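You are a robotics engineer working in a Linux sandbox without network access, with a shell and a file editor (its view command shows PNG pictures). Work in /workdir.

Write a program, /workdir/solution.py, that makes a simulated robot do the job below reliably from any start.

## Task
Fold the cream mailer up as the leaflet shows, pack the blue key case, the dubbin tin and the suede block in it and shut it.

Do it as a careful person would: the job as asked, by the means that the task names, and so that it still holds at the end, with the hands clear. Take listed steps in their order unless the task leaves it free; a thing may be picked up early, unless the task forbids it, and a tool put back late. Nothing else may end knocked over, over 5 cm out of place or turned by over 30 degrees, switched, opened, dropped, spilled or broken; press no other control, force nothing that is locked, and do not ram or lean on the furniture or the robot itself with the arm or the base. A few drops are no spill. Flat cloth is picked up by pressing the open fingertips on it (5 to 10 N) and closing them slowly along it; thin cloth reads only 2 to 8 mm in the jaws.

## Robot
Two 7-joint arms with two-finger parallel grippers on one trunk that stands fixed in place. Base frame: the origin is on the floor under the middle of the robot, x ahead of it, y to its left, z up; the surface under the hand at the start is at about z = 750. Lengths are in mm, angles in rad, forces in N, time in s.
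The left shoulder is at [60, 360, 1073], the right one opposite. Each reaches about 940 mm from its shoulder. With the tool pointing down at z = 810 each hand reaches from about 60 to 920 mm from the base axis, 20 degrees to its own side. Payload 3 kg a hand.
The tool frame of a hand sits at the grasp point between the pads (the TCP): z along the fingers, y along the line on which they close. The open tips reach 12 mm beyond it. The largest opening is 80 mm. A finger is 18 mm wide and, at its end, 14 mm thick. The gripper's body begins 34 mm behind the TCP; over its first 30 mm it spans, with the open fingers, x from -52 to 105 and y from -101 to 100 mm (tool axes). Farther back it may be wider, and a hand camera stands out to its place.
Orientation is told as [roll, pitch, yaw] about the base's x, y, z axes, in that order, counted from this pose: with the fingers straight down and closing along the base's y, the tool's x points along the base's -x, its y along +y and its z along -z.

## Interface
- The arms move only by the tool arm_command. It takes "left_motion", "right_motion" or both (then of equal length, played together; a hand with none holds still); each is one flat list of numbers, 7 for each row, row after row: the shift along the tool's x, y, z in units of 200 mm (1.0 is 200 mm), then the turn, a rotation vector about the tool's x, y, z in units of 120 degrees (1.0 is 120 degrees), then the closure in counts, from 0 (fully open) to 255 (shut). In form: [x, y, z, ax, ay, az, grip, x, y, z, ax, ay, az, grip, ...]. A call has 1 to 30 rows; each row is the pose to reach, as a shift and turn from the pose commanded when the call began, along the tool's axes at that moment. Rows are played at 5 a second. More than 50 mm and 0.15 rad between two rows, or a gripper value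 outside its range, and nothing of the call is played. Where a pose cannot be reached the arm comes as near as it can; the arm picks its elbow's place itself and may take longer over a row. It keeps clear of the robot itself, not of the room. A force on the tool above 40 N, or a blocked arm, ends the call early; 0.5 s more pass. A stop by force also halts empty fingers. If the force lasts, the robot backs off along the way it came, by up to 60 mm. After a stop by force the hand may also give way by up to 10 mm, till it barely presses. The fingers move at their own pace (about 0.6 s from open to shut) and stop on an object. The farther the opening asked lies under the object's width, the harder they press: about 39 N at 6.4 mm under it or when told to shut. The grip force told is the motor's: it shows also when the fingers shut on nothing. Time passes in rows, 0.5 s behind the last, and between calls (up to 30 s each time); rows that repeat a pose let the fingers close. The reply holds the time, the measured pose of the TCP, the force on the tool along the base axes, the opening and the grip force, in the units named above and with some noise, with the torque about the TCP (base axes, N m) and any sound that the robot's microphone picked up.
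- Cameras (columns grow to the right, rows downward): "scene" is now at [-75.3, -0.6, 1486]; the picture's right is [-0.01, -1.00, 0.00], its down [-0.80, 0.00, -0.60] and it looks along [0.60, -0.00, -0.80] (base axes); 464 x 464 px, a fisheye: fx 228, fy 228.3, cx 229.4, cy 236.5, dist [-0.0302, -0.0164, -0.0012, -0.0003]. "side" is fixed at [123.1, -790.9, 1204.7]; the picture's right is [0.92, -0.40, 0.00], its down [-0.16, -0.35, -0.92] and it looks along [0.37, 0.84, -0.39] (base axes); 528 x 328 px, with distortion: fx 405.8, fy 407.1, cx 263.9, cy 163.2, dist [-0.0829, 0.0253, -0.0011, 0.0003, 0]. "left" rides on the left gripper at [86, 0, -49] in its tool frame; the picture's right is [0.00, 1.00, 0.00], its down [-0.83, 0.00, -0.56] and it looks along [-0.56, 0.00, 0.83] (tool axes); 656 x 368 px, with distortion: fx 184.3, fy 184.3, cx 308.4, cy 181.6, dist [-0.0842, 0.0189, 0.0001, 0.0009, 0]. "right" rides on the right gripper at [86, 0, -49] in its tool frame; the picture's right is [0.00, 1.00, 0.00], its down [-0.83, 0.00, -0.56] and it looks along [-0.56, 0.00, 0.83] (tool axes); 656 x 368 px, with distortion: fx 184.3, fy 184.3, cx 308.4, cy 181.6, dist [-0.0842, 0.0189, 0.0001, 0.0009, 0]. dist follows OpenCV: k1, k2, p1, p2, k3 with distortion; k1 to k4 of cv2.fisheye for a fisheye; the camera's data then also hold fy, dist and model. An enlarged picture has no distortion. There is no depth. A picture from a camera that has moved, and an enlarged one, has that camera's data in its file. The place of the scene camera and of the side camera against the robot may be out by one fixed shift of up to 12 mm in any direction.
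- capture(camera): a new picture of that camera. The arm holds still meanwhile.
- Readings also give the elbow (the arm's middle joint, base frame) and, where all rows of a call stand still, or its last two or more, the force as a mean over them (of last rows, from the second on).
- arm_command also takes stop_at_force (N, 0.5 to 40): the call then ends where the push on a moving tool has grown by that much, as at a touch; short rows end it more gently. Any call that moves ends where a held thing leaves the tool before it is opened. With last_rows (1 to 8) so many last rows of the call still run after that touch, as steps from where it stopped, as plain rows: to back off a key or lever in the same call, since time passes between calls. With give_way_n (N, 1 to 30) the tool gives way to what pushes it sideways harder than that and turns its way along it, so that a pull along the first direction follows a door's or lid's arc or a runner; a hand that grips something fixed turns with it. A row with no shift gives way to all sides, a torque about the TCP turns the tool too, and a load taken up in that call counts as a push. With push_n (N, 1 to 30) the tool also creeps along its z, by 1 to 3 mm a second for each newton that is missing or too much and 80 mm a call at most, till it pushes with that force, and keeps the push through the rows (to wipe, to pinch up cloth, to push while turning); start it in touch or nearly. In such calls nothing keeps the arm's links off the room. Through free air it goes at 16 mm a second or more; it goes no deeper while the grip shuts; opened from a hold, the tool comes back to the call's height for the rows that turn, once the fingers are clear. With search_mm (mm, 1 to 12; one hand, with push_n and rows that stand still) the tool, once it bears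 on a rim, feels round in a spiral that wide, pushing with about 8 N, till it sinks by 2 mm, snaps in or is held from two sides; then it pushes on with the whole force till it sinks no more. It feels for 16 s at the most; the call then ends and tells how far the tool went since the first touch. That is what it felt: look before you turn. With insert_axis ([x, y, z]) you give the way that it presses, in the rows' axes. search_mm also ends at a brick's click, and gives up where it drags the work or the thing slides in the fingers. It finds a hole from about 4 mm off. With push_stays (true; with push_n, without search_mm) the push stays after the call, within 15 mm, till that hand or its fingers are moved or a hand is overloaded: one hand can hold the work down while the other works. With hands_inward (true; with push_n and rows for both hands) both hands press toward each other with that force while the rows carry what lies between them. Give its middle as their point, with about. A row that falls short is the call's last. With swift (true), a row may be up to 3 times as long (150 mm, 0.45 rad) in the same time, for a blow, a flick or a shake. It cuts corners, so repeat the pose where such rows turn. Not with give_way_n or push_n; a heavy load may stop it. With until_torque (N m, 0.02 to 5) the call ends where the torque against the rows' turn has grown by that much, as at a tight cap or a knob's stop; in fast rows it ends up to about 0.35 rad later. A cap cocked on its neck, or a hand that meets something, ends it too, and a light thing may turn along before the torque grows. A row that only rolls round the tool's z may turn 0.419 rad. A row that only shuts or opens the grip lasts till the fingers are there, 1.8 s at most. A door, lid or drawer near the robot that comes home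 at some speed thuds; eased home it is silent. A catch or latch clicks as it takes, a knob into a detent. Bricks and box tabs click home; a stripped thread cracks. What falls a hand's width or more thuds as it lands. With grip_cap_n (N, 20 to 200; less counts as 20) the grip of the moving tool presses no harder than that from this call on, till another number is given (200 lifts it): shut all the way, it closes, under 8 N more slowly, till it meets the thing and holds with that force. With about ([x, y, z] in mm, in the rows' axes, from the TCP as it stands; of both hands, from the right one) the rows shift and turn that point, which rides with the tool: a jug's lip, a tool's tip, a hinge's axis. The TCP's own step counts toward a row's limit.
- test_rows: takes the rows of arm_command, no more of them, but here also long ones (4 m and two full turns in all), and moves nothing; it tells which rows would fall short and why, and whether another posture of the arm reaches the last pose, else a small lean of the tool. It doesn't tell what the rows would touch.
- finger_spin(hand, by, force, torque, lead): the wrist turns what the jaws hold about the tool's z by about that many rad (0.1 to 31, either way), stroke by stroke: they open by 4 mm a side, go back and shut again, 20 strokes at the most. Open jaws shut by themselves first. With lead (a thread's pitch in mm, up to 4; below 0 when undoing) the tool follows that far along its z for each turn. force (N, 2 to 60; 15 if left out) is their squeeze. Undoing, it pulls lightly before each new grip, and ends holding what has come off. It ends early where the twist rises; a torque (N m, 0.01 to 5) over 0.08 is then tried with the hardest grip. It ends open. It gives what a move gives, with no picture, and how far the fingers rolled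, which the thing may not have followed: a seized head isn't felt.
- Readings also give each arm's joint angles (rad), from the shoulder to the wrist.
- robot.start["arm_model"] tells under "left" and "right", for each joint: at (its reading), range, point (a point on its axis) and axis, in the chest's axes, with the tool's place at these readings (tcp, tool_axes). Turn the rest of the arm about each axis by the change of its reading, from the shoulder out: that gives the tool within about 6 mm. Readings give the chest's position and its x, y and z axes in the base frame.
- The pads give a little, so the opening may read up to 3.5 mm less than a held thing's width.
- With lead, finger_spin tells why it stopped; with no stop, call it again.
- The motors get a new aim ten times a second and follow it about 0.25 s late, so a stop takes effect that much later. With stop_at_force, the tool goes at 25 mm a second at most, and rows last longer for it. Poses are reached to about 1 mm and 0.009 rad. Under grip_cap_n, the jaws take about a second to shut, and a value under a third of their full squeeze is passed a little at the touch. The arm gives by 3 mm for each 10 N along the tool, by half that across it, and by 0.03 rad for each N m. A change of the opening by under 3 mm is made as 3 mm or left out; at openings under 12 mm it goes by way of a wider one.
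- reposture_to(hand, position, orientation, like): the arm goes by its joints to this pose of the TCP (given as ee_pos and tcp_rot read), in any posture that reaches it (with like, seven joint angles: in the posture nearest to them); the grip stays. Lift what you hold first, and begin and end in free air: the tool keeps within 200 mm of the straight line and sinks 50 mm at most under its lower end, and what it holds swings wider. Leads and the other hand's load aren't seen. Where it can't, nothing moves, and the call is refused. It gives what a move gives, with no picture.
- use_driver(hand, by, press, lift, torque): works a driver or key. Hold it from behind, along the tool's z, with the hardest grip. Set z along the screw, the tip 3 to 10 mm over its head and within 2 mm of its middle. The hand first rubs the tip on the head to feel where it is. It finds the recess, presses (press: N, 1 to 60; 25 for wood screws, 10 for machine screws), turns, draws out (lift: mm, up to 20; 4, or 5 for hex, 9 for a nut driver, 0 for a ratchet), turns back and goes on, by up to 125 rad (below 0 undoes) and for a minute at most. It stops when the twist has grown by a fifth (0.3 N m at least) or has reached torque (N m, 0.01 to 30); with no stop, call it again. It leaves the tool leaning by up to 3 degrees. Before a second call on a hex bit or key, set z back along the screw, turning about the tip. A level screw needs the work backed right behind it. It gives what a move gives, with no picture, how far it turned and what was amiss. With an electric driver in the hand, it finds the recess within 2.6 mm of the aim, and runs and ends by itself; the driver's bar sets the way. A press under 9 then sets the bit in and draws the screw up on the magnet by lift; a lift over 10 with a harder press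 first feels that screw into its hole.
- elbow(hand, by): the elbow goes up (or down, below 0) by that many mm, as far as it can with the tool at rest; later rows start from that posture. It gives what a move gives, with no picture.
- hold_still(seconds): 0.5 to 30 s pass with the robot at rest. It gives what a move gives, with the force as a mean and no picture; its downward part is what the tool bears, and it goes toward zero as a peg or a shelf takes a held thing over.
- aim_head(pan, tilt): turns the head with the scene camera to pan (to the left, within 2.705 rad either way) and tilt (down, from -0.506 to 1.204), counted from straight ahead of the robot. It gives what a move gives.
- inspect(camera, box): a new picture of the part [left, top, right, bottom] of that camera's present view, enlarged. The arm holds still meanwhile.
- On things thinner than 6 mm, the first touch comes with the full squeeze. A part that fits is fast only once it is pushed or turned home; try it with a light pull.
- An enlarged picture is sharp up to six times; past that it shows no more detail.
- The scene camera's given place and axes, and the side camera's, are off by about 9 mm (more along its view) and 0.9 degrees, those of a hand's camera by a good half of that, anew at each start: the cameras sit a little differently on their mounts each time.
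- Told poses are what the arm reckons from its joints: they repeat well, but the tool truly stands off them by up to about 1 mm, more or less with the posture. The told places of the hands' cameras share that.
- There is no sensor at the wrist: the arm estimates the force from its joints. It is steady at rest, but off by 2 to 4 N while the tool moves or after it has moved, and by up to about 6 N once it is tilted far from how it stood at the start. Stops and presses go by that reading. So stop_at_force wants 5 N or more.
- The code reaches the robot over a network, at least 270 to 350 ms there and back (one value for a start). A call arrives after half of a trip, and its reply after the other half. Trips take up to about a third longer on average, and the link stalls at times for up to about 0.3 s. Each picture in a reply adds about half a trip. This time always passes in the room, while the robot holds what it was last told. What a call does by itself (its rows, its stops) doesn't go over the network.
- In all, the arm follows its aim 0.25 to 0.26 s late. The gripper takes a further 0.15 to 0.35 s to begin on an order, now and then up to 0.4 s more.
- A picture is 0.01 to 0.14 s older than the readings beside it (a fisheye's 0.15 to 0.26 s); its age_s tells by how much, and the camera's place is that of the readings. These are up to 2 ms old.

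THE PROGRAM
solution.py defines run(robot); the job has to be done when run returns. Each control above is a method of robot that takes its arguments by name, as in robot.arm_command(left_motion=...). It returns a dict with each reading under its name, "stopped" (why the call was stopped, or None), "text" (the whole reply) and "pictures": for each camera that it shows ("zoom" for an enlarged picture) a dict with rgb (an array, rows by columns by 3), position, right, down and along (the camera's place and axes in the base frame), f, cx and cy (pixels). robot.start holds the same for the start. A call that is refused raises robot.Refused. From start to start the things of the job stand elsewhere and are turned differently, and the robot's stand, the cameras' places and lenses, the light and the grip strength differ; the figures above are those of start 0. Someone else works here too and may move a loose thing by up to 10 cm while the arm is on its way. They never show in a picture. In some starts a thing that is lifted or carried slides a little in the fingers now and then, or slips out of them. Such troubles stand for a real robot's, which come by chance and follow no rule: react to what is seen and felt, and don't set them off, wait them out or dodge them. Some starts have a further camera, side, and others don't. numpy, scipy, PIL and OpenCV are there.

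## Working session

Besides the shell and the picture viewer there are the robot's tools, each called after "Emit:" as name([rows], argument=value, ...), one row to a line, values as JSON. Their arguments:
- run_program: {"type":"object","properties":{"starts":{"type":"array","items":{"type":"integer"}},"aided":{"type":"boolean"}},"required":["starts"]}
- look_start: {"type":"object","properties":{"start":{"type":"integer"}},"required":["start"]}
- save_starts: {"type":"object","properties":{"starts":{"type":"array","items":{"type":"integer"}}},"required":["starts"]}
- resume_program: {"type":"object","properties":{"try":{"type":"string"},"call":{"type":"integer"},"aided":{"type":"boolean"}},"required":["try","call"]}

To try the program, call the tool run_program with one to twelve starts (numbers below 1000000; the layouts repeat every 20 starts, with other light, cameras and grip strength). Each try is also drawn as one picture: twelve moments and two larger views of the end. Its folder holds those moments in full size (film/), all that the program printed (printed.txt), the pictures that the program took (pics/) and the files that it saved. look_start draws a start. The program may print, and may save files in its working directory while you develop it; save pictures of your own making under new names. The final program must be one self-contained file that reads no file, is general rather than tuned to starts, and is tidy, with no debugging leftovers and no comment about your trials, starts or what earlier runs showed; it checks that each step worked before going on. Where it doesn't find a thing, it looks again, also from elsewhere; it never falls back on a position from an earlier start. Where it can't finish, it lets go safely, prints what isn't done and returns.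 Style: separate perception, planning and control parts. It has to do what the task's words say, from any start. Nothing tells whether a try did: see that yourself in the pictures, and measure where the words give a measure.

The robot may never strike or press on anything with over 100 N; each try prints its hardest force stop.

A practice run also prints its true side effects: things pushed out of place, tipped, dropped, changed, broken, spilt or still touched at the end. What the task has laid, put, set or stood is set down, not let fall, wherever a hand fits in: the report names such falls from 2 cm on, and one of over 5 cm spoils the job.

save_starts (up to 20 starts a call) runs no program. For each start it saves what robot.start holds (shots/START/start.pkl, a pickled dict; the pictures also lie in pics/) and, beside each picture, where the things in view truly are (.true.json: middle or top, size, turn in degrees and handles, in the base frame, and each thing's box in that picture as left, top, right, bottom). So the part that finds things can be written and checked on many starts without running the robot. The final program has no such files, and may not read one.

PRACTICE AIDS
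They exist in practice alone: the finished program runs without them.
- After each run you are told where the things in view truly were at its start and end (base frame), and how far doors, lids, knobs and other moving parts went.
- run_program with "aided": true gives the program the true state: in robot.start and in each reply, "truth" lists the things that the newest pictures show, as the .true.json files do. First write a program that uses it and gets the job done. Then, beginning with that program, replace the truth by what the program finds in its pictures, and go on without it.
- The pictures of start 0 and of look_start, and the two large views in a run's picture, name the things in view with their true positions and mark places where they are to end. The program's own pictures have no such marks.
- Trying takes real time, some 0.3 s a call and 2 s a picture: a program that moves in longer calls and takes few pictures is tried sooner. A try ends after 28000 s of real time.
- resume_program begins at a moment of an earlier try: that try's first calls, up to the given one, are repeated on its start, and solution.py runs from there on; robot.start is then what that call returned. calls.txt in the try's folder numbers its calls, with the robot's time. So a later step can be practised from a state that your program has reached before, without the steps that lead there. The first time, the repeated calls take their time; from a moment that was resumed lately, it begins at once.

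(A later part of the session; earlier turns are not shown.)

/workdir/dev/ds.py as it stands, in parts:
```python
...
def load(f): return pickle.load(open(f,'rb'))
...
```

```bash
cd /workdir; cat src/d_control.py | head -400
```

```text
# =================================================================================================
# Control
# =================================================================================================

MAX_ROWS = 30


class Failed(Exception):
    """A step did not work and could not be put right."""


class Blocked(Exception):
    """A motion ended early."""


class Overloaded(Blocked):
    """The robot stopped a motion because of the force on a hand."""


class OutOfReach(Blocked):
    """The arm could not follow a motion."""


class Arms:
    """Turns aims into rows for the robot and keeps its latest readings."""

    def __init__(self, robot):
        self.robot, self.reading = robot, robot.start
        self.told = {hand: self.at(hand) for hand in HANDS}
        self.leaflet = None
        self.models = {hand: Arm(robot.start['arm_model'][hand], robot.start['chest position'])
                       for hand in HANDS}
        self.postures = {hand: standby_postures(hand, self.models[hand], self.posture(hand))
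                         for hand in HANDS}

    def posture(self, hand):
        return self.reading[f'{hand}_joint angles']

    def at(self, hand):
        rotation = Rotation.from_euler('xyz', self.reading[f'{hand}_tcp_rot']).as_matrix()
        return Aim(np.array(self.reading[f'{hand}_ee_pos']), rotation @ tool(180),
                   self.reading[f'{hand}_grip_width'])

    def settle(self, hand):
        self.told[hand] = jaws(self.at(hand), self.told[hand].width)

    def rows(self, hand, steps):
        tcp, axes, _ = self.told[hand]
        return [float(number) for step in steps for number in (
            *((step.tcp - tcp) @ axes / 200),
            *(Rotation.from_matrix(axes.T @ step.axes).as_rotvec(degrees=True) / 120),
            np.clip(255 * (1 - step.width / 80), 0, 255))]

    def send(self, steps, options):
        """Make one call. Return the number of rows that were played, and why it ended early."""
        self.reading = self.robot.arm_command(
            **{f'{hand}_motion': self.rows(hand, own) for hand, own in steps.items()}, **options)
        self.told.update({hand: own[-1] for hand, own in steps.items()})
        stopped = self.reading['stopped']
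        if stopped or 'out of reach' in self.reading['text']:
            for hand in steps:
                self.settle(hand)
            if not stopped:
                raise OutOfReach('a pose was out of reach')
            self.press_again(*(hand for hand in HANDS if hand not in steps))
        row = re.search(r'row (\d+)', stopped or '')
        return int(row[1]) if row else MAX_ROWS, stopped

    def press_again(self, *hands):
        """A stop leaves both arms slack; a hand that was holding the work takes up its aim again."""
        for hand in hands:
            wanted = self.told[hand]
            self.settle(hand)
            if np.linalg.norm(wanted.tcp - self.told[hand].tcp) > 2:
                steps = between(self.told[hand], wanted, 3, 2)
                self.send({hand: steps[:MAX_ROWS - 1] + [wanted]}, {})

    def play(self, strokes, speed=200, carrying=False, jolts=0, **options):
        """Play a stroke on one hand or on both.

        Card that slips from the jaws does not end it, nor do up to `jolts` stops by force.
        """
        while any(strokes.values()):
            steps = {hand: through([self.told[hand], *aims], speed / 5, 8)
                     for hand, aims in strokes.items()}
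            count = max(map(len, steps.values()))
            steps = {hand: own + own[-1:] * (count - len(own)) for hand, own in steps.items()}
            done, stopped = self.send({hand: own[:MAX_ROWS] for hand, own in steps.items()}, options)
            if stopped and 'held thing' not in stopped:
                done, jolts = done - 1, jolts - 1
            if stopped and (carrying or jolts < 0):
                raise Overloaded(stopped) if 'force' in stopped else Blocked(stopped)
            strokes = {hand: own[done:] for hand, own in steps.items()}

    def travel(self, goals):
        """Move through free air."""
        self.play({hand: route(hand, self.told[hand], goal, self.leaflet)
                   for hand, goal in goals.items()})
        for hand in goals:
            self.settle(hand)

    def reposture(self, hand, posture):
        """Go to the standby joint by joint."""
        tcp, axes, _ = standby(hand)
        try:
            self.reading = self.robot.reposture_to(
                hand=hand, position=tcp.tolist(), like=posture.tolist(),
                orientation=Rotation.from_matrix(axes @ tool(180)).as_euler('xyz').tolist())
        except self.robot.Refused as refusal:
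            raise OutOfReach(refusal) from refusal
        self.settle(hand)

    def stand_by(self, *hands):
        away = [hand for hand in hands
                if len(between(self.told[hand], standby(hand), 5, 2)) > 1]
        try:
            self.travel({hand: standby(hand) for hand in away})
        except OutOfReach:
            for hand in away:
                self.reposture(hand, self.postures[hand][0])

    def reaches(self, hand, aims):
        """Ask the robot whether it would get through some aims from its present posture."""
        way = route(hand, self.told[hand], aims[0]) + through(aims, 39, 7.9)
        picks = np.linspace(0, len(way) - 1, min(len(way), MAX_ROWS)).round().astype(int)
        try:
            reply = self.robot.test_rows(**{f'{hand}_motion': self.rows(hand, [way[i] for i in picks])})
        except self.robot.Refused:
            return True
        return 'fall short' not in reply['text']

    def prepare(self, hand, aims, keep_off=()):
        """At the standby, take a posture that will do for all of some aims."""
        self.stand_by(hand)
        other_arm = self.models[OTHER[hand]].spine(np.array([self.posture(OTHER[hand])]))[0]
        ranked = ranked_postures(hand, self.models[hand],
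                                 np.vstack([self.posture(hand), self.postures[hand]]), aims,
                                 np.array([*other_arm, *keep_off]))
        for posture in ranked[:4] + ranked[:1]:
            if np.abs(posture - self.posture(hand)).max() > 0.02:
                self.reposture(hand, posture)
            if self.reaches(hand, aims):
                return

    def set_out(self, hand, aims):
        self.prepare(hand, aims)
        self.travel({hand: aims[0]})


class Hand:
    """One hand, playing strokes on the mailer."""

    def __init__(self, name, job):
        self.name, self.job, self.arms = name, job, job.arms
        self.flipped = False

    def own(self, target):
        target = flipped(target) if self.flipped else target
        return mirrored(target) if self.name == 'left' else target

    def in_world(self, stroke):
        return {self.name: [placed(self.job.mailer, self.own(target)) for target in stroke]}

    def play(self, stroke, speed=200, **options):
        self.arms.play(self.in_world(stroke), speed, **options)

    def travel(self, target):
        self.arms.travel({self.name: placed(self.job.mailer, self.own(target))})

    def prepare(self, *strokes):
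        self.arms.prepare(self.name, self.in_world(sum(strokes, []))[self.name])

    def set_out(self, *strokes):
        """Go to where the first stroke begins, in a posture that will do for all of them."""
        self.prepare(*strokes)
        self.travel(strokes[0][0])

    def press(self, steps, force, speed=200):
        """Go on step by step until the hand pushes down with this force."""
        for step in steps:
            if self.push > force:
                break
            try:
                self.play([step, step], speed)
            except Overloaded:
                break

    def back_off(self):
        """Let go and draw back, whatever the hand was doing."""
        here = self.arms.at(self.name)
        opened = jaws(here, min(80, here.width + 25))
        drawn = drawn_back(moved(opened, 6 * Z), 70)
        for stroke in ([moved(opened, 6 * Z)] * 3, [drawn, moved(drawn, 70 * Z)]):
            with suppress(Blocked):
                self.arms.play({self.name: stroke}, 120, grip_cap_n=200)
        self.arms.settle(self.name)

    @property
    def held(self):
        return self.own(unplaced(self.job.mailer, self.arms.told[self.name]))

    @property
    def measured(self):
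        return self.own(unplaced(self.job.mailer, self.arms.at(self.name)))

    @property
    def width(self):
        return self.arms.at(self.name).width

    @property
    def height(self):
        return tip_of(self.arms.at(self.name))[2] - TABLE_Z

    @property
    def grip(self):
        return self.arms.reading[f'{self.name}_finger_force']

    @property
    def force(self):
        force = self.arms.reading[f'{self.name}_contact_force'] @ self.job.mailer.axes
        return force * (SIDE[self.name], 1, 1)

    @property
    def push(self):
        return self.force[2]


class Eyes:
    """Takes the pictures and keeps the corrections of the cameras' mounts."""

    def __init__(self, robot, arms):
        self.robot, self.arms = robot, arms
        self.mounts = {camera: np.zeros(6) for camera in ('scene', *HANDS)}
        self.wholes = {hand: (View(hand, robot.start['pictures'][hand]), arms.at(hand))
                       for hand in HANDS}

    def view(self, camera, picture):
        return View(camera, picture, self.mounts[camera], [self.arms.at(hand) for hand in HANDS])

    def overview(self):
        self.robot.aim_head(pan=0.0, tilt=0.93)
        view = self.view('scene', self.robot.capture(camera='scene')['pictures']['scene'])
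        self.wholes['scene'] = view, None
        return view

    def closeup(self, camera, points):
        """An enlarged picture of the part of a camera's view that holds some points."""
        whole, then = self.wholes[camera]
        if camera == 'scene':
            self.robot.aim_head(pan=0.0, tilt=0.93)
        else:
            now = self.arms.at(camera)
            points = (points - now.tcp) @ now.axes @ then.axes.T + then.tcp
        pixels, size = whole.project(points), np.array([whole.width, whole.height])
        low = np.clip(pixels.min(0) - 8, 0, size - 60)
        high = np.clip(pixels.max(0) + 8, low + 60, size)
        reply = self.robot.inspect(camera=camera, box=[int(edge) for edge in (*low, *high)])
        return self.view(camera, reply['pictures']['zoom'])


class Job:
    """The steps of the task, each checked before the next begins."""

    def __init__(self, robot):
        self.arms = Arms(robot)
        self.eyes = Eyes(robot, self.arms)
        self.left, self.right = Hand('left', self), Hand('right', self)
        self.mailer = self.bench = self.near = self.far = None
        self.things, self.locked = {}, set()

    def steps(self):
        return [('look the table over', self.survey),
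                ('clear the work place', self.clear_place),
                ('stand the front wall up', self.stand_front),
                ('stand the back wall up', self.stand_back),
                ('turn the ears in', self.turn_ears),
                ('roll the right wall over', self.roll_first_wall),
                ('roll the left wall over', self.roll_second_wall),
                ('pack the things', self.pack),
                ('turn the left wing in', self.turn_left_wing),
                ('shut the lid', self.shut)]

    def let_go(self):
        for hand in (self.left, self.right):
            hand.back_off()

    # ----- looking -------------------------------------------------------------------------------

    def look(self, expected=None, cameras=('scene', *HANDS)):
        """Bring the mailer up to date; `expected` holds guesses for the folds just worked on."""
        guess = self.mailer.folded(expected or {})
        views = [self.eyes.closeup(camera, np.vstack(guess.outlines())) for camera in cameras]
        self.mailer = self.fit(guess, views, list(expected or {}))

    def fold(self, name):
        return self.mailer.folds[name]

    def until(self, done, action, hands, tries, trouble):
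        """Repeat an action until it has worked, drawing the hands back whenever it is blocked."""
        for _ in range(tries):
            if done():
                return
            try:
                action()
            except Blocked:
                for hand in hands:
                    hand.back_off()
                self.look(self.mailer.folds)
        if not done():
            raise Failed(trouble)

    def stand_by(self, *hands):
        self.arms.stand_by(*(hand.name for hand in hands))

    def survey(self):
        self.arms.stand_by(*HANDS)
        overview = self.eyes.overview()
        self.mailer, match = find_flat_blank(overview)
        if match < 0.4:
            raise Failed('the blank does not show')
        views = [self.eyes.closeup('scene', self.mailer.to_world(1.1 * FLAT_OUTLINE))]
        for azimuth in (180, 0):
            self.arms.travel({hand: over_blank(hand, self.mailer, azimuth) for hand in HANDS})
            views += [self.eyes.closeup(hand, self.mailer.to_world(1.1 * FLAT_OUTLINE))
                      for hand in HANDS]
        self.calibrate(views)
        self.arms.stand_by(*HANDS)
        overview.mount = self.eyes.mounts['scene']
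        self.bench = find_bench(overview, self.mailer)
        self.arms.leaflet = self.bench.leaflet_points()
        self.near, self.far = work_places(self.bench)
        for name in THING_SIZE:
            self.things[name] = self.locate(name)

    # ----- moving the things ---------------------------------------------------------------------

    def hand_for(self, place):
        return self.left if place.y > self.far.y else self.right

    def obstacles(self, name):
        others = [thing_points(other, thing) for other, thing in self.things.items() if other != name]
        return np.vstack([card_points(self.mailer), self.arms.leaflet, *others])

    def grasp_for(self, name, to_pack):
        thing = self.things[name]
        return choose_grasp(self.hand_for(thing).name, name, thing, self.obstacles(name), to_pack)

    def pick_up(self, name, hand, to_pack):
        """Look at a thing from just above it and take it between the jaws."""
        for _ in range(4):
            before = self.things[name]
            self.arms.travel({hand.name: drawn_back(self.grasp_for(name, to_pack).open, 100)})
            self.things[name] = self.locate(name, hand.name)
            if self.hand_for(self.things[name]) is not hand:
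                raise Blocked(f'the {name} lies on the other side')
            if np.linalg.norm(self.things[name].origin - before.origin) < 20:
                break
        grasp = self.grasp_for(name, to_pack)
        self.arms.travel({hand.name: drawn_back(grasp.open, 60)})
        self.arms.play({hand.name: [drawn_back(grasp.open, 22)] * 2})
        self.arms.play({hand.name: [grasp.open] + [jaws(grasp.open, 0)] * 4}, 50, grip_cap_n=200)
        if abs(hand.width - grasp.span + 1.5) > 5:
            raise Blocked(f'the jaws missed the {name}')
        return grasp

    def park(self, name, swept):
        def place_for(grasp):
            others = [thing for other, thing in self.things.items() if other != name]
            return parking_aim(hand.name, name, grasp, swept, self.far, self.bench, others)

        hand = self.hand_for(self.things[name])
        self.work_alone(hand)
        grasp = self.grasp_for(name, to_pack=False)
        self.arms.prepare(hand.name, route(hand.name, grasp.open, place_for(grasp)))
        grasp = self.pick_up(name, hand, to_pack=False)
        held, goal = jaws(grasp.open, 0), place_for(grasp)
        across = route(hand.name, moved(held, 32 * Z), moved(goal, 32 * Z), self.arms.leaflet)
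        self.arms.play({hand.name: [moved(held, 8 * Z), moved(held, 32 * Z), *across,
                                    moved(goal, 8 * Z), goal]}, carrying=True)
        self.things[name] = Frame(*tip_of(goal)[:2], 0.0)
        opened = jaws(goal, grasp.open.width)
        self.arms.play({hand.name: [opened] * 3 + [drawn_back(opened, 100)]})
        self.arms.settle(hand.name)
        self.things[name] = self.locate(name, hand.name)

    def clear_place(self):
        """Move the things that lie where the blank or the hands will go, or are hard to take."""
        poses = slide_path(self.mailer, self.near, self.bench) + [self.mailer, self.far]
        swept = np.vstack([card_points(Mailer(pose.x, pose.y, pose.yaw))[::3] for pose in poses])

        def out_of_the_way(name):
            xy = self.things[name].origin[None, :2]
            return (parking_room(name, xy, swept, self.far, self.bench, [])[0] > 0
                    and self.grasp_for(name, to_pack=True).merit > 5)

        for name in THING_SIZE:
            self.until(lambda: out_of_the_way(name), lambda: self.park(name, swept),
                       [self.hand_for(self.things[name])], 4, f'the {name} is in the way')
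```

```bash
cd /workdir; cat src/d_control.py | tail -n +401
```

```text
    # ----- the front and back walls --------------------------------------------------------------

    def work_alone(self, hand):
        self.arms.stand_by(OTHER[hand.name])

    def front_hand(self, goal_yaw):
        name, turned = front_grip(self.mailer, goal_yaw)
        hand = getattr(self, name)
        self.work_alone(hand)
        hand.flipped = turned
        return hand

    def lever(self, hand, pry):
        hand.play(pry.straddle(), grip_cap_n=200)
        for _ in range(5):
            rock, shift = pry.levelling(hand.measured), pry.easing(hand.force)
            if not rock and np.abs(shift / (0.5, 0.5, 0.9)).max() < 1:
                break
            hand.play([moved(pry.rocked(hand.held, rock), shift)] * 2)
        held = jaws(hand.held, hand.width)
        width = held.width - 4
        hand.play([jaws(moved(held, -0.05 * row * Z), width) for row in range(1, 5)], grip_cap_n=20)
        stiffness = np.clip(hand.grip / max(hand.width - width, 1), 1.5, 4)
        for leg in pry.tilts():
            closing = (pry.SQUEEZE - hand.grip) / stiffness
            width -= max(closing, 3.05) if closing > 1.5 else 0
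            stroke = [pry.lifted(held, angle) for angle in leg]
            hand.play([jaws(step, width) for step in stroke + stroke[-1:]])
            if hand.grip < 2:
                break
            held = moved(held, min(pry.easing(hand.force)[2] + 1, 0) * Z)
        hand.play(pry.leave(jaws(hand.held, hand.width)), jolts=1, grip_cap_n=200)
        self.arms.settle(hand.name)

    def pry(self, hand, flap):
        """Lift the edge of a flap that lies flat, far enough to get a finger under it."""
        def lift():
            pry = Pry(flap, self.fold(flap))
            hand.set_out([pry.look()], pry.straddle(), [pry.lifted(pry.straddle()[-1], 34)])
            self.look(cameras=('scene', hand.name))
            self.lever(hand, Pry(flap, self.fold(flap)))
            self.look({flap: self.fold(flap) + 12}, ('scene', hand.name))

        self.until(lambda: self.fold(flap) >= 20, lift, [hand], 12, f'the {flap} flap stays flat')

    def pinch(self, hand, stroke):
        hand.play(stroke, jolts=1, grip_cap_n=200)
        if not 0.8 < hand.width < 6:
            raise Blocked('the jaws missed the front wall')

    def slide(self, goal):
        """Draw the blank to a place by its standing front wall."""
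        def there():
            return (np.hypot(self.mailer.x - goal.x, self.mailer.y - goal.y) < 12
                    and abs(wrap(self.mailer.yaw - goal.yaw)) < 5)

        def draw():
            leg = split_path(slide_path(self.mailer, goal, self.bench))[0]
            hand = self.front_hand(leg[-1].yaw)
            grip = hand.own(pinch_front(90, 35, 0, 30)[-1])
            self.arms.set_out(hand.name, [placed(self.mailer, hand.own(Pry('front').look())),
                                          *(placed(pose, grip) for pose in leg)])
            self.look(cameras=('scene', hand.name))
            self.pinch(hand, pinch_front(self.fold('front'), 35, 0, 30))
            grip = hand.own(hand.held)
            self.arms.play({hand.name: [placed(pose, moved(grip, 1.5 * Z))
                                        for pose in finely([self.mailer, *leg[1:]])]
                            + [placed(leg[-1], grip)]})
            self.mailer = Mailer(leg[-1].x, leg[-1].y, leg[-1].yaw, self.mailer.folds)
            hand.play(unpinch(hand.held, 64))
            self.arms.settle(hand.name)
            self.look({'front': self.fold('front') + 2}, ('scene', hand.name))

        self.until(there, draw, [self.left, self.right], 4, 'the blank did not slide into place')
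        self.left.flipped = self.right.flipped = False

    def hold_flat(self, hand):
        stroke = hand.in_world(press_flat())[hand.name]
        self.arms.prepare(hand.name, stroke, over_floor(self.mailer))
        hand.travel(press_flat()[0])
        hand.play(press_flat())
        hand.play([moved(hand.held, np.clip((hand.push - 17) / 2.6, -4, 3) * Z)] * 2)

    def leave_flat(self, hand):
        hand.play(lift_off(hand.held))
        self.stand_by(hand)

    def stand_front(self):
        hand = self.front_hand(self.mailer.yaw)

        def hook():
            self.pry(hand, 'front')
            hand.set_out([Pry('front').look()], hook_front(20), bend_front(hook_front(20)[-1]))
            hand.play(hook_front(self.fold('front')), grip_cap_n=20)
            hand.play([hand.held] * 2 + bend_front(hand.held), grip_cap_n=200)
            hand.travel(Pry('front').look())
            self.look({'front': 60}, ('scene', hand.name))

        self.until(lambda: self.fold('front') > 52, hook, [hand], 4, 'the front wall does not stand')
        self.slide(self.near)
        self.stand_by(self.left, self.right)
        self.look()

        def crease():
            way_in, push, steps, away = crease_front(self.fold('front'))
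            self.right.set_out(way_in, push, steps, away)
            self.right.play(push, 80)
            self.right.press(steps, 12, 15)
            self.right.play(away, 100)
            self.stand_by(self.right)
            self.look({'front': 75}, ('scene', 'right'))

        self.hold_flat(self.left)
        self.until(lambda: self.fold('front') > 68, crease, [self.right], 2,
                   'the front wall springs back')

    def stand_back(self):
        def swing():
            self.pry(self.right, 'tuck')
            hook, push, steps, away = raise_back(self.fold('tuck'))
            self.right.set_out([Pry('tuck').look()], hook, push, steps, away)
            self.right.play(hook)
            self.right.play(push, 120)
            self.right.press(steps, 24, 12)
            self.right.play(away, 120)
            self.stand_by(self.right)
            self.look({'back': 75, 'lid': 0, 'tuck': 21}, ('scene', 'right'))

        self.until(lambda: self.fold('back') > 55, swing, [self.right], 3,
                   'the back wall does not stand')
        self.leave_flat(self.left)
        self.slide(self.far)

    def turn_ears(self):
        self.stand_by(self.left, self.right)
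        self.look()
        for worker, holder in ((self.right, self.left), (self.left, self.right)):
            self.hold_flat(holder)
            for wall in ('back', 'front'):
                ear = f'{worker.name} {wall} ear'

                def sweep():
                    way_in, turning, away = (fold_back_ear(self.fold('back')) if wall == 'back'
                                             else fold_front_ear())
                    worker.set_out(way_in, turning, away)
                    worker.play(way_in[1:])
                    worker.play(turning, 100)
                    worker.play(away)
                    self.stand_by(worker)
                    self.look({ear: 80, wall: 72}, ('scene', worker.name))

                self.until(lambda: self.fold(ear) > 65, sweep, [worker], 3, f'the {ear} springs back')
            self.leave_flat(holder)

    # ----- the side walls ------------------------------------------------------------------------

    def hold_front(self, hand):
        stroke = pinch_front(self.fold('front'), 60, -30, 36)
        hand.set_out(stroke, tip_blank(stroke[-1], [12]))
        self.pinch(hand, stroke[1:])

    def leave_front(self, hand):
        hand.play(unpinch(hand.held, 56))
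        self.stand_by(hand)

    def raise_flat_wall(self, worker, holder):
        """Tip the blank so that the worker gets under the side wall, and stand that up."""
        self.hold_front(holder)
        level = holder.held
        worker.set_out([ramp((235, 0, 110)), ramp((212, 0, 64))], raise_wall(), *roll_wall())
        self.arms.play({**holder.in_world(tip_blank(level, (4, 8, 12))),
                        **worker.in_world([ramp((235, 0, 66))])})
        worker.play([ramp((212, 0, 64))])
        self.arms.play({**holder.in_world(tip_blank(level, (9, 6, 3, 0))),
                        **worker.in_world([ramp((x, 0, 64)) for x in (210, 208, 205, 201)])})
        worker.play(raise_wall(), 120)

    def rolled(self, side):
        return (abs(self.fold(f'{side} outer') - 90) < 10
                and abs(self.fold(f'{side} top') + self.fold(f'{side} inner') - 180) < 20)

    def lock(self, hand):
        """Lean on the rolled wall and shut the jaws, which sweeps its tabs into their slots."""
        for depth in (15.5, 13.5, 17, 15.5):
            hand.play([astride_wall(z, 15) for z in (26, 26, 26, 23, 21, 19, 17.5, depth)]
                      + [astride_wall(depth, 3)] * 5, jolts=1, grip_cap_n=200)
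            if not 7 < hand.width < 11:
                return
            hand.play([astride_wall(z, 3) for z in (13, 11, 10, 10, 14, 17)]
                      + [astride_wall(17, 15)] * 3, jolts=1)
            self.arms.settle(hand.name)
            hand.play([astride_wall(z, 15) for z in (17, 15, 13, 11, 9, 9)], jolts=1)
            hand.press([astride_wall(z, 15) for z in (7, 5.5)], 26)
            if hand.height < 18.5:
                self.locked.add(hand.name)
                return

    def roll_and_lock(self, hand):
        """Take a side wall from wherever it is to where its tabs are home."""
        if self.rolled(hand.name):
            hand.set_out(clear_wall()[::-1])
            hand.play(clear_wall()[::-1])
        else:
            over, down, sweep = roll_wall()
            hand.set_out([beside_wall()], raise_wall_again(45), over, down, sweep)
            hand.play(raise_wall_again(self.fold(f'{hand.name} outer')), 120)
            hand.play(over, 120, jolts=1)
            hand.play(down + sweep, jolts=3, grip_cap_n=200)
        self.lock(hand)
        hand.play([astride_wall(20, hand.held.width)] + clear_wall())
        self.stand_by(hand)

    def look_at_wall(self, side):
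        self.look({f'{side} {part}': 90 for part in ('outer', 'top', 'inner', 'front ear', 'back ear')}
                  | {'front': 88, 'back': 88})

    def lift_wall(self, worker, holder):
        side = worker.name

        def lift():
            self.raise_flat_wall(worker, holder)
            worker.play(lower_wall(), 150)
            self.leave_front(holder)
            self.stand_by(worker)
            self.look({f'{side} outer': 43, f'{side} top': 1, f'{side} inner': 1,
                       'front': max(80, self.fold('front'))})

        self.until(lambda: self.fold(f'{side} outer') > 25, lift, [worker, holder], 4,
                   f'the {side} wall stays flat')

    def roll_first_wall(self):
        def roll():
            way_in, squeeze = square_walls()
            self.left.set_out(to_level(), way_in, squeeze, leave_walls())
            self.left.play(to_level() + way_in)
            idle = self.left.push
            self.left.play(squeeze)
            self.left.press([moved(squeeze[-1], -depth * Z) for depth in (1, 2, 3)], idle + 9)
            self.roll_and_lock(self.right)
            self.left.play(leave_walls())
            self.stand_by(self.left)
            self.look_at_wall('right')

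        self.look()
        self.lift_wall(self.right, self.left)
        self.until(lambda: 'right' in self.locked and self.rolled('right'), roll,
                   [self.right, self.left], 3, 'the right wall does not lock')

    def roll_second_wall(self):
        def roll():
            self.hold_front(self.right)
            self.roll_and_lock(self.left)
            self.leave_front(self.right)
            self.look_at_wall('left')

        self.lift_wall(self.left, self.right)
        self.until(lambda: 'left' in self.locked and self.rolled('left'), roll,
                   [self.left, self.right], 3, 'the left wall does not lock')

    # ----- packing and shutting ------------------------------------------------------------------

    def in_box(self, name):
        x, y, _ = self.mailer.to_local(self.things[name].origin)
        return abs(x) < 80 and abs(y) < 50

    def put_in(self, name):
        hand = self.hand_for(self.things[name])
        gate = placed(self.mailer, gateway(SIDE[hand.name]))
        way = [placed(self.mailer, target) for target in into_box(*BERTHS[name])]
        grasp = self.grasp_for(name, to_pack=True).open
        self.arms.set_out(hand.name, [jaws(moved(gate, 40 * Z), 80), *route(hand.name, gate, grasp),
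                                      *route(hand.name, grasp, gate), *way])
        grasp = jaws(self.pick_up(name, hand, to_pack=True).open, 0)
        lifted = moved(grasp, 40 * Z)
        across = route(hand.name, lifted, gate, self.arms.leaflet)
        self.arms.play({hand.name: [moved(grasp, 8 * Z), lifted, *across, *way, way[-1]]},
                       carrying=True)
        out = [jaws(target, hand.width + 6) for target in way[-1:] * 3 + way[-3::-1]]
        self.arms.play({hand.name: out + [jaws(moved(gate, 40 * Z), 80)]}, 150)
        self.things[name] = Frame(*tip_of(way[-1])[:2], self.mailer.yaw + 90)
        self.stand_by(hand)
        self.look()
        self.things[name] = self.locate(name)

    def pack(self):
        for name in BERTHS:
            self.until(lambda: self.in_box(name), lambda: self.put_in(name), [self.left, self.right],
                       6, f'the {name} is not in the box')

    def clamp_wing(self, hand):
        """Fold a wing flat against the lid and keep both between the jaws."""
        way_in, folding = fold_wing(max(0, self.fold(f'{hand.name} wing') - 3))
        hand.set_out(beside_wing(), way_in, folding, leave_wing(folding[-1]), lean_on_wall(),
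                     beside_wing()[::-1])
        hand.play(beside_wing() + way_in)
        hand.play(folding, 80)

    def turn_left_wing(self):
        def turn_wing():
            self.hold_front(self.right)
            self.clamp_wing(self.left)
            self.left.play([self.left.held] * 4)
            self.left.play(leave_wing(self.left.held) + beside_wing()[:1], 120)
            self.stand_by(self.left)
            self.leave_front(self.right)
            self.look({'left wing': 95})

        self.until(lambda: self.fold('left wing') > 89, turn_wing, [self.left, self.right], 3,
                   'the left wing springs back')

    def shut(self):
        left, right = self.left, self.right
        self.hold_front(left)
        self.clamp_wing(right)
        self.leave_front(left)
        self.look({'right wing': 172}, ('scene', 'left'))
        way_in, folding = fold_tuck(self.fold('tuck'))
        lowering, pressing = lower_lid()
        left.set_out(over_tuck(), way_in, folding, lowering, pressing)
        left.play(over_tuck() + way_in)
        left.play(folding, 80)
        left.play(lowering[:1] * 3)
        right.play(leave_wing(right.held), 120)
        right.play(lean_on_wall()[:1])
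        self.look({'right wing': 103, 'tuck': 110}, ('scene', 'right'))
        idle = right.push
        right.play(lean_on_wall())
        right.press([moved(right.held, -depth * Z) for depth in (1.5, 3, 4.5, 6)], idle + 12)
        left.play(lowering, 80)
        left.play(pressing, 60)
        left.play(lift_off(left.held))
        self.stand_by(left)
        right.play(lean_on_wall()[1::-1] + beside_wing()[:1])
        self.stand_by(right)
        self.look({'lid': 90, 'tuck': 90, 'left wing': 90, 'right wing': 90})
        if self.fold('lid') < 85:
            raise Failed('the lid stands open')


def run(robot):
    job = Job(robot)
    steps = job.steps()
    for number, (_, step) in enumerate(steps):
        try:
            step()
        except (Failed, Blocked, robot.Refused) as trouble:
            job.let_go()
            print(f'Stopped: {trouble}. Not done: {", ".join(name for name, _ in steps[number:])}.')
            return
    print('The mailer is folded, packed and shut.')
```

```bash
cd /workdir; cat dev/aid.py; cat dev/ds.py; cat dev/t_look.py; cat build.py
```

```text
# ---------------------------------------------------------------- development aid
import pickle, sys, time, base64, traceback
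TRUE_NAMES={'back wall':'back','front wall':'front','lid':'lid','tuck flap':'tuck'}
SHORT={'back':'B','front':'F','lid':'L','tuck':'T'}
for _s in HANDS:
    for _a,_b,_c in (('inner wall','inner','I'),('outer wall','outer','O'),('wall top','top','T'),('lid wing','wing','W'),('back ear','back ear','b'),('front ear','front ear','f')):
        TRUE_NAMES[f'{_s} {_a}']=f'{_s} {_b}'; SHORT[f'{_s} {_b}']=_s[0]+_c
LOG=open('log.txt','w'); CALLS=open('calls.pkl','wb')
def log(*a): print(*a,file=LOG,flush=True)
def fm(a,d=0): return '('+' '.join('%.*f'%(d,x) for x in a)+')'
class Spy:
    def __init__(s,robot):
        s.r=robot; s.start=robot.start; s.Refused=robot.Refused; s.n=CALL0; s.true={}; s.fresh={}; s.job=None; s.t=0; s.note(robot.start)
    def note(s,r):
        s.t=r.get('time_s',s.t)
        s.fresh={}
        for t in r.get('truth',[]) or []:
            n=t['name'].replace('cream mailer','').strip(); s.fresh[TRUE_NAMES.get(n,n)]=t
        s.true.update(s.fresh)
    def __getattr__(s,name):
        def call(**kw):
            if name in('arm_command','reposture_to'): before=(dict(s.job.arms.told),{h:np.array(s.job.arms.posture(h)) for h in HANDS})
            r=getattr(s.r,name)(**kw); s.n+=1; s.note(r)
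            if name in('arm_command','reposture_to'): pickle.dump((s.n,name,kw,{h:tuple(a) for h,a in before[0].items()},before[1],{k:v for k,v in r.items() if k not in('pictures','truth')}),CALLS); CALLS.flush()
            if name=='test_rows' and 'short' in r['text']: log('#%d test'%s.n,r['text'][:170])
            if name=='reposture_to': log('#%d %.0fs reposture'%(s.n,s.t),kw['hand'],fm(np.degrees(before[1][kw['hand']])),fm(np.degrees(kw['like'])),fm(np.degrees(r[kw['hand']+'_joint angles'])),r['stopped'] or '')
            if name=='arm_command':
                f=sys._getframe(1); tags=[]
                while f:
                    if f.f_code.co_name not in ('play','travel','call','set_out','prepare','pinch','<lambda>','until','run','_run','press','send') and f.f_globals is globals(): tags.append('%s:%d'%(f.f_code.co_name,f.f_lineno))
                    f=f.f_back
                m=s.job.mailer or Frame(0,0,0); o=''
                for h in HANDS:
                    if h+'_motion' in kw or abs(r[h+'_contact_force'][2])>8:
                        R=Rotation.from_euler('xyz',r[h+'_tcp_rot']).as_matrix()@tool(180)
                        o+=' %s%s%s w%.1f'%(h[0].upper(),fm(m.to_local(np.array(r[h+'_ee_pos'])+12*R[:,2]),1),fm(np.array(r[h+'_contact_force'])@m.axes),r[h+'_grip_width'])+(' g%.0f'%r[h+'_finger_force'] if r[h+'_finger_force']>1.5 else '')
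                        q=np.array(r[h+'_joint angles']); g=s.job.arms.models[h].ranges; mg=np.degrees(np.minimum(q-g[0],g[1]-q))
                        if mg.min()<10: o+=' j%d:%d'%(mg.argmin()+1,mg.min())
                tm=s.fresh.get('')
                if tm: o+=' | %s y%.0f t%s'%(fm(m.to_local(tm['centre'])),wrap(tm['yaw']-m.yaw),tm['tilt'])
                o+=' '+' '.join('%s=%d'%(SHORT[n],s.fresh[n]['now']) for n in SHORT if n in s.fresh and abs(s.fresh[n]['now'])>.9)
                ex=[l[:150] for l in r['text'].split('\n') if any(k in l for k in ('heard','sound','leant','out of reach'))]
                log('#%d %.0fs %s%s'%(s.n,s.t,tags[0] if tags else '',o),*ex,('!! '+r['stopped'][:90]) if r['stopped'] else '')
            return r
        return call
    def mailer(s,old):
        m=s.true['']; PV={'back':(0,56.5),'front':(0,-56.5),'left outer':(-93.2,0),'right outer':(93.2,0)}
        ok=[n for n in PV if n in s.true and s.stamp(n)]
        A=np.array([(0,0)]+[PV[n] for n in ok],float); B=np.array([m['centre'][:2]]+[s.true[n]['pivot'][:2] for n in ok],float); a=A-A.mean(0); b=B-B.mean(0); y=m['yaw']
        if len(A)>3: y+=np.clip(wrap(np.degrees(np.arctan2((a[:,0]*b[:,1]-a[:,1]*b[:,0]).sum(),(a*b).sum()))-y),-.5,.5)*.6
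        o=B.mean(0)-turn(Z,y)[:2,:2]@A.mean(0)
        return Mailer(o[0],o[1],y,{n:(float(s.true[n]['now']) if n in s.true else old.folds[n]) for n in PANELS})
    def stamp(s,n): return n in s.now
def dump(tag,**k):
    pickle.dump(k,open('%03d_%s.pkl'%(SPY.n,tag),'wb'))
def pack_views(views):
    return [(v.camera,{k:(cv2.imencode('.png',x)[1] if k=='rgb' else x) for k,x in v.picture.items()},[tuple(h) for h in v.hands]) for v in views]
_view=Eyes.view
def view(self,camera,picture):
    SPY.now=getattr(SPY,'now',set())|set(SPY.fresh); return _view(self,camera,picture)
Eyes.view=view
def plain(m): return (m.x,m.y,m.yaw,dict(m.folds))
def show_fit(tag,est,true):
    log('   %s at %s'%(tag,fm((est.x,est.y,est.yaw),1)),*(['err',fm((*true.to_local(est.origin)[:2],wrap(est.yaw-true.yaw)),1)] if true else []),' '.join('%s=%d'%(SHORT[n],est.folds[n])+('[%+d]'%(est.folds[n]-true.folds[n]) if true and n in SPY.now and abs(est.folds[n]-true.folds[n])>2.5 else '') for n in SHORT if abs(est.folds[n])>1.5 or true and abs(true.folds[n])>2.5))
_fit,_calibrate,_locate,_look=(getattr(Job,n,None) for n in ('fit','calibrate','locate','look'))
def look(self,*a,**k):
    SPY.now=set(); _look(self,*a,**k)
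def fit(self,guess,views,loose):
    true=SPY.mailer(guess) if '' in SPY.true else None
    t=time.process_time(); est=true if CHEAT else _fit(self,guess,views,loose)
    if SAVE: dump('look',guess=plain(guess),loose=loose,views=pack_views(views),true=true and plain(true),fresh=SPY.now,raw=SPY.true,mounts=self.eyes.mounts,est=plain(est))
    show_fit('look %.1fs'%(time.process_time()-t),est,None if CHEAT else true); return est
def calibrate(self,views):
    true=SPY.mailer(self.mailer) if '' in SPY.true else None
    if SAVE: dump('calib',guess=plain(self.mailer),views=pack_views(views),true=true and plain(true),raw=SPY.true,overview=pack_views([self.eyes.wholes['scene'][0]]))
    if CHEAT: self.mailer=true
    else: _calibrate(self,views)
    show_fit('calib',self.mailer,None if CHEAT else true)
def locate(self,name,camera='scene'):
    if not CHEAT:
        f=_locate(self,name,camera); t=SPY.true.get(name)
        log('   %s by %s at %s'%(name,camera,fm((f.x,f.y,f.yaw))),*(['err',fm((f.x-t['centre'][0],f.y-t['centre'][1],(f.yaw-t['yaw']+90)%180-90),1),'z',t['centre'][2]-750,'tilt',t['tilt']] if t else [])); return f
    t=SPY.true[name]; c=np.array(t['centre'],float)
    v=self.eyes.closeup(camera,c+[(x,y,0) for x in (-130,130) for y in (-130,130)])
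    t=SPY.true[name]
    if SAVE: dump('thing',name=name,views=pack_views([v]),raw=SPY.true,mailer=plain(self.mailer))
    log('   %s at %s z%d tilt %s'%(name,fm((*t['centre'][:2],t['yaw'])),t['centre'][2]-750,t['tilt']),'' if name in SPY.fresh else 'STALE')
    return Frame(*t['centre'][:2],t['yaw'])
Job.look,Job.fit,Job.calibrate,Job.locate=look,fit,calibrate,locate
def state(job):
    return dict(mailer=plain(job.mailer),locked=job.locked,bench=(job.bench.front,job.bench.right,job.bench.left,job.bench.foot),things={n:(t.x,t.y,t.yaw) for n,t in job.things.items()},
        told={h:tuple(a) for h,a in job.arms.told.items()},mounts=job.eyes.mounts,true=SPY.true,reading={k:v for k,v in job.arms.reading.items() if k not in('pictures','truth')},
        wholes={c:({k:(x.shape if k=='rgb' else x) for k,x in v.picture.items()},a and tuple(a)) for c,(v,a) in job.eyes.wholes.items()})
def run(robot):
    global SPY
    SPY=Spy(robot); SPY.now=set()
    if STATE:
        st=pickle.loads(base64.b64decode(STATE)); pics={c:{**p,'rgb':np.zeros(p['rgb'],np.uint8)} for c,(p,a) in st['wholes'].items()}
        SPY.start={**st['reading'],'pictures':pics}
    job=SPY.job=Job(SPY)
    if STATE:
        job.mailer=Mailer(*st['mailer']);job.locked=st.get("locked",set()); job.bench=Bench(*st['bench']); job.near,job.far=work_places(job.bench); job.arms.leaflet=job.bench.leaflet_points(); job.things={n:Frame(*t) for n,t in st['things'].items()}
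        job.arms.told={h:Aim(*a) for h,a in st['told'].items()}; job.eyes.mounts=st['mounts']; SPY.true={**st['true'],**SPY.true}
        job.eyes.wholes={c:(View(c,pics[c]),a and Aim(*a)) for c,(p,a) in st['wholes'].items()}
    t0=time.time()
    for i,(name,step) in list(enumerate(job.steps()))[FIRST:LAST]:
        log('== STEP %d %s (call %d)'%(i,name,SPY.n))
        if i: pickle.dump((SPY.n,state(job)),open('state%d.pkl'%i,'wb'))
        try: step()
        except (Failed,Blocked,robot.Refused) as e:
            log('FAILED',repr(e)); print('FAILED step',i,str(e)[:100],'call',SPY.n); job.let_go(); return
        except Exception:
            log(traceback.format_exc()); print(traceback.format_exc()[-600:]); return
        if i==0: log('   bench',fm((job.bench.front,job.bench.right,job.bench.left,*job.bench.foot.ravel())),'near',fm((job.near.x,job.near.y)),'far %.0f'%job.far.x)
    pickle.dump((SPY.n,state(job)),open('state%d.pkl'%(i+1),'wb'))
    print('OK %.0f s, real %.0f s'%(SPY.t,time.time()-t0))
import pickle,glob,sys,re,time,os
exec(''.join(open(f).read() for f in ('/workdir/src/a_geometry.py','/workdir/src/b_perception.py','/workdir/src/c_planning.py')))
np.set_printoptions(precision=1,suppress=True,linewidth=200)
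def load(f): return pickle.load(open(f,'rb'))
def unpack(vs,mounts=None):
    return [View(c,{**p,'rgb':cv2.imdecode(p['rgb'],1)},(mounts or {}).get(c,np.zeros(6)),[Aim(*h) for h in hs]) for c,p,hs in vs]
def sheet(ims,name,w=1600):
    rows=[];cur=[]
    for im in ims:
        if cur and sum(i.shape[1] for i in cur)+im.shape[1]>w: rows.append(cur);cur=[]
        cur.append(im)
    rows.append(cur); out=[]
    for r in rows:
        h=max(i.shape[0] for i in r); o=np.hstack([np.pad(i,((0,h-i.shape[0]),(0,0),(0,0))) for i in r]); out.append(np.pad(o,((0,0),(0,w-o.shape[1]),(0,0))))
    cv2.imwrite('/workdir/pics/'+name,np.vstack(out)[...,::-1])
def overlay(v,m,k=1,reach=1.5):
    im=cv2.resize(v.picture['rgb'],None,fx=k,fy=k,interpolation=cv2.INTER_CUBIC); im=np.clip(im*1.3,0,255).astype(np.uint8); r=Rims(v,m); o,p=r.match(reach)
    for px,s,q in zip(r.pixels,r.stark,p): cv2.circle(im,tuple(np.round(((px+.5)*k-.5)*8).astype(int)),8,((0,255,0) if s else (0,200,255)) if q>.35 else ((255,0,0) if s else (255,0,255)),-1,shift=3)
    return im
def perr(e,t): return np.array([*t.to_local(e.origin)[:2],wrap(e.yaw-t.yaw)])
def calib(d):
    D=load(glob.glob(d+'/*_calib.pkl')[0]); mounts={c:np.zeros(6) for c in('scene',*HANDS)}; vs=unpack(D['views'],mounts)
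    m=calibrate(Mailer(*D['guess']),vs); return D,vs,m,mounts
exec(open('/workdir/dev/ds.py').read())
SH={'back':'B','front':'F','lid':'L','tuck':'T'}
for s in HANDS:
    for b,c in (('inner','I'),('outer','O'),('top','T'),('wing','W'),('back ear','b'),('front ear','f')): SH[f'{s} {b}']=s[0]+c
def line(f,D,e,vs,t0):
    t=Mailer(*D['true']); fr=D['fresh']; E={n:e.folds[n]-t.folds[n] for n in SH if n in fr}
    for s in HANDS:
        if f'{s} top' in E and f'{s} inner' in E: E[f'{s} inner']+=E.pop(f'{s} top')
    a,b=support(e,vs,1.5).sum(1); pe=perr(e,t)
    return pe,E,'%s %s %s sup%.2f %s %.0fs'%(f.split('/')[-2][-2:],os.path.basename(f)[:3],pe,a/b,' '.join('%s%d%+.0f'%(SH[n],t.folds[n],x) for n,x in E.items() if abs(x)>3),time.time()-t0)
def run_dir(d):
    D,vs,prev,mounts=calib(d); out=[]; pt=Mailer(*D['true'])
    for f in sorted(glob.glob(d+'/*_look.pkl')):
        D=load(f); vs=unpack(D['views'],mounts); g=Mailer(*D['guess']); t0=time.time()
        g=g.folded({n:prev.folds[n] for n in PANELS if n not in D['loose'] or len(D['loose'])>15})
        prev=fit_mailer(g,vs,D['loose']); out.append(line(f,D,prev,vs,t0))
    return out
if __name__=='__main__':
    from multiprocessing import Pool
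    cv2.setNumThreads(1); ds=sorted(sum((glob.glob('/workdir/runs/'+a+'*') for a in sys.argv[2:]),[])); thr=float(sys.argv[1])
    R=sum(Pool(2).map(run_dir,ds,1),[])
    for pe,E,l in R:
        if np.abs(pe/(1.5,1.5,.7)).max()>thr or max(map(abs,E.values()),default=0)>4*thr: print(l)
    P=np.array([r[0] for r in R]); print(len(R),'mean',P.mean(0).round(2).tolist(),'med abs',np.median(abs(P),0).round(2).tolist(),'p95',np.percentile(abs(P),95,axis=0).round(2).tolist())
    print(' '.join('%s %.1f/%.1f'%(SH[n],np.median(x),np.percentile(np.abs(x),90)) for n in SH if (x:=[r[1][n] for r in R if n in r[1]])))
# usage: build.py final | dev [cheat] [nosave] [from=RUN:STEP] [last=N] [extra=file]
import sys,glob,pickle,base64
a=sys.argv[1:]; o=dict(x.split('=') for x in a if '=' in x)
s=''.join(open(f).read() for f in sorted(glob.glob('/workdir/src/*.py')))
if a[0]=='dev':
    call,st,first=0,'',0
    if 'from' in o:
        r,first=o['from'].split(':'); d=glob.glob('/workdir/runs/%s'%(r if '_' in r else r+'_*'))[0]
        call,st=pickle.load(open(glob.glob(d+'/**/state%s.pkl'%first,recursive=True)[0],'rb')); st=base64.b64encode(pickle.dumps(st)).decode(); print('resume',d.split('/')[-1],'call',call)
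    s+='\nCHEAT,SAVE,CALL0,FIRST,LAST,STATE=%r,%r,%d,%d,%s,%r\n'%('cheat' in a,'nosave' not in a,call,int(first),o.get('last'),st)+open('/workdir/dev/aid.py').read()
    if 'extra' in o: s+=open(o['extra']).read()
compile(s,'solution.py','exec'); open('/workdir/solution.py','w').write(s); print(len(s.split('\n')),'lines')
```

```bash
cd /workdir; cat dev/t_cal.py; echo ------; cat dev/t_res.py; ls runs | tail -30; python3 - <<'E'
exec(open('/workdir/dev/ds.py').read())
D=load(glob.glob('/workdir/runs/048_start24/*_calib.pkl')[0])
for k,v in D['raw'].items(): print(k,{a:b for a,b in v.items() if a not in('box','name')})
E
```

```text
exec(open('/workdir/dev/ds.py').read())
for d in sorted(sum((glob.glob('/workdir/runs/'+a+'*') for a in sys.argv[1:]),[])):
    if not glob.glob(d+'/*_calib.pkl'): continue
    t=time.time(); D,vs,m,mounts=calib(d); pickle.dump(mounts,open(d+'/mounts.pkl','wb'))
    s=[Rims(v,m).support(1.5).sum(1) for v in vs]
    print(d[-11:],'err',perr(m,Mailer(*D['true'])),'sup',' '.join('%.2f'%(a/b) for a,b in s),*(np.round(mounts[c],1) for c in mounts),'%.1fs'%(time.time()-t))
sheet([overlay(v,m) for v in vs[:3]],'a.png',1780)
------
exec(open('/workdir/dev/ds.py').read())
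R={}; M=[]
for d in sorted(glob.glob('/workdir/runs/048_*')+glob.glob('/workdir/runs/045_*')):
    if not glob.glob(d+'/*_calib.pkl'): continue
    D,vs,m,mounts=calib(d); M.append([mounts[c] for c in mounts])
    for v in vs:
        r=Rims(v,m); o,p=r.match(1.5); L=m.to_local(r.points); mm=o/np.hypot(*r.rates[:,:2].T)
        for k,l,x,q in zip(r.panels,L,mm,p):
            if q<.4: continue
            n=list(PANELS)[k]; S=list(sides_of(PANELS[n])); j=np.argmin([abs(w@(l[:2]-a)) for a,b,w in S]); a,b,w=S[j]
            R.setdefault((n.replace('left ','').replace('right ',''),tuple(np.abs((a+b)/2).round().astype(int).tolist()),int(np.sign((a+b)[1]))),[]).append(x)
print(np.mean(M,0),np.std(M,0),sep='\n')
print('; '.join('%s %s%+d %.1f'%(*k,np.median(x)) for k,x in sorted(R.items()) if len(x)>30))
047_start39
048_start21
048_start24
048_start25
048_start27
048_start28
048_start29
048_start31
048_start32
048_start33
048_start34
048_start35
048_start36
049_start21
049_start22
049_start25
049_start27
049_start28
049_start29
049_start31
049_start32
049_start34
049_start36
050_start24
050_start29
050_start34
051_start29
051_start31
051_start34
051_start36
 {'centre': [497.0, 30.0, 751.0], 'size': [186.0, 113.0, 3.0], 'yaw': -178.0, 'tilt': 0, 'foot_top_z': [750.0, 753.0]}
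blue key case {'centre': [624.0, 351.0, 758.0], 'size': [95.0, 50.0, 17.0], 'yaw': 118.0, 'tilt': 0, 'foot_top_z': [750.0, 767.0]}
inside {'top': [497.0, 26.0, 753.0], 'size': [142.0, 86.0], 'yaw': -178.0}
dubbin tin {'centre': [708.0, -251.0, 758.0], 'size': [48.0, 48.0, 17.0], 'yaw': -173.0, 'tilt': 0, 'foot_top_z': [750.0, 767.0]}
suede block {'centre': [307.0, -217.0, 758.0], 'size': [62.0, 30.0, 17.0], 'yaw': 91.0, 'tilt': 0, 'foot_top_z': [750.0, 767.0]}
front {'centre': [494.0, 117.0, 751.0], 'moves': 'turns', 'axis': [1.0, 0.03, 0.0], 'pivot': [495.0, 87.0, 751.0], 'now': 0.0, 'shut_open': [90.0, 0.0]}
left front ear {'centre': [609.0, 119.0, 751.0], 'handles': [[629.0, 116.0, 751.0]], 'moves': 'turns', 'axis': [0.03, -1.0, 0.0], 'pivot': [584.0, 121.0, 751.0], 'now': -0.0, 'shut_open': [90.0, 0.0]}
left outer {'centre': [621.0, 34.0, 751.0], 'moves': 'turns', 'axis': [0.03, -1.0, 0.0], 'pivot': [590.0, 33.0, 751.0], 'now': -0.0, 'shut_open': [90.0, 0.0]}
leaflet {'centre': [814.0, 124.0, 895.0], 'size': [420.0, 136.0, 290.0], 'yaw': -88.0, 'tilt': 0, 'foot_top_z': [750.0, 1040.0]}
left wing {'centre': [606.0, -140.0, 751.0], 'handles': [[627.0, -151.0, 751.0]], 'moves': 'turns', 'axis': [0.03, -1.0, 0.0], 'pivot': [583.0, -138.0, 751.0], 'now': 0.0, 'shut_open': [90.0, 0.0]}
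left top {'centre': [654.0, 35.0, 751.0], 'moves': 'turns', 'axis': [0.03, -1.0, 0.0], 'pivot': [651.0, 35.0, 751.0], 'now': 0.0, 'shut_open': [90.0, 0.0]}
right front ear {'centre': [379.0, 113.0, 751.0], 'handles': [[360.0, 109.0, 751.0]], 'moves': 'turns', 'axis': [-0.03, 1.0, 0.0], 'pivot': [404.0, 116.0, 751.0], 'now': -0.0, 'shut_open': [90.0, 0.0]}
tuck {'centre': [503.0, -224.0, 751.0], 'handles': [[504.0, -243.0, 751.0]], 'moves': 'turns', 'axis': [-1.0, -0.03, 0.0], 'pivot': [503.0, -197.0, 751.0], 'now': -0.0, 'shut_open': [90.0, 0.0]}
left inner {'centre': [688.0, 35.0, 751.0], 'handles': [[710.0, 36.0, 751.0]], 'moves': 'turns', 'axis': [0.03, -1.0, 0.0], 'pivot': [658.0, 35.0, 751.0], 'now': 0.0, 'shut_open': [90.0, 0.0]}
lid {'centre': [501.0, -142.0, 751.0], 'moves': 'turns', 'axis': [-1.0, -0.03, 0.0], 'pivot': [500.0, -87.0, 751.0], 'now': -0.0, 'shut_open': [90.0, 0.0]}
left back ear {'centre': [614.0, -52.0, 751.0], 'handles': [[633.0, -48.0, 751.0]], 'moves': 'turns', 'axis': [0.03, -1.0, 0.0], 'pivot': [589.0, -55.0, 751.0], 'now': 0.0, 'shut_open': [90.0, 0.0]}
right wing {'centre': [397.0, -145.0, 751.0], 'handles': [[375.0, -157.0, 751.0]], 'moves': 'turns', 'axis': [-0.03, 1.0, 0.0], 'pivot': [419.0, -142.0, 751.0], 'now': 0.0, 'shut_open': [90.0, 0.0]}
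right outer {'centre': [373.0, 27.0, 751.0], 'moves': 'turns', 'axis': [-0.03, 1.0, 0.0], 'pivot': [403.0, 28.0, 751.0], 'now': -0.0, 'shut_open': [90.0, 0.0]}
right top {'centre': [339.0, 26.0, 751.0], 'moves': 'turns', 'axis': [-0.03, 1.0, 0.0], 'pivot': [342.0, 26.0, 751.0], 'now': 0.0, 'shut_open': [90.0, 0.0]}
right back ear {'centre': [384.0, -58.0, 751.0], 'handles': [[364.0, -55.0, 751.0]], 'moves': 'turns', 'axis': [-0.03, 1.0, 0.0], 'pivot': [409.0, -60.0, 751.0], 'now': 0.0, 'shut_open': [90.0, 0.0]}
back {'centre': [499.0, -57.0, 751.0], 'moves': 'turns', 'axis': [-1.0, -0.03, 0.0], 'pivot': [498.0, -26.0, 751.0], 'now': -0.0, 'shut_open': [90.0, 0.0]}
right inner {'centre': [305.0, 25.0, 751.0], 'handles': [[283.0, 25.0, 751.0]], 'moves': 'turns', 'axis': [-0.03, 1.0, 0.0], 'pivot': [336.0, 26.0, 751.0], 'now': 0.0, 'shut_open': [90.0, 0.0]}
```

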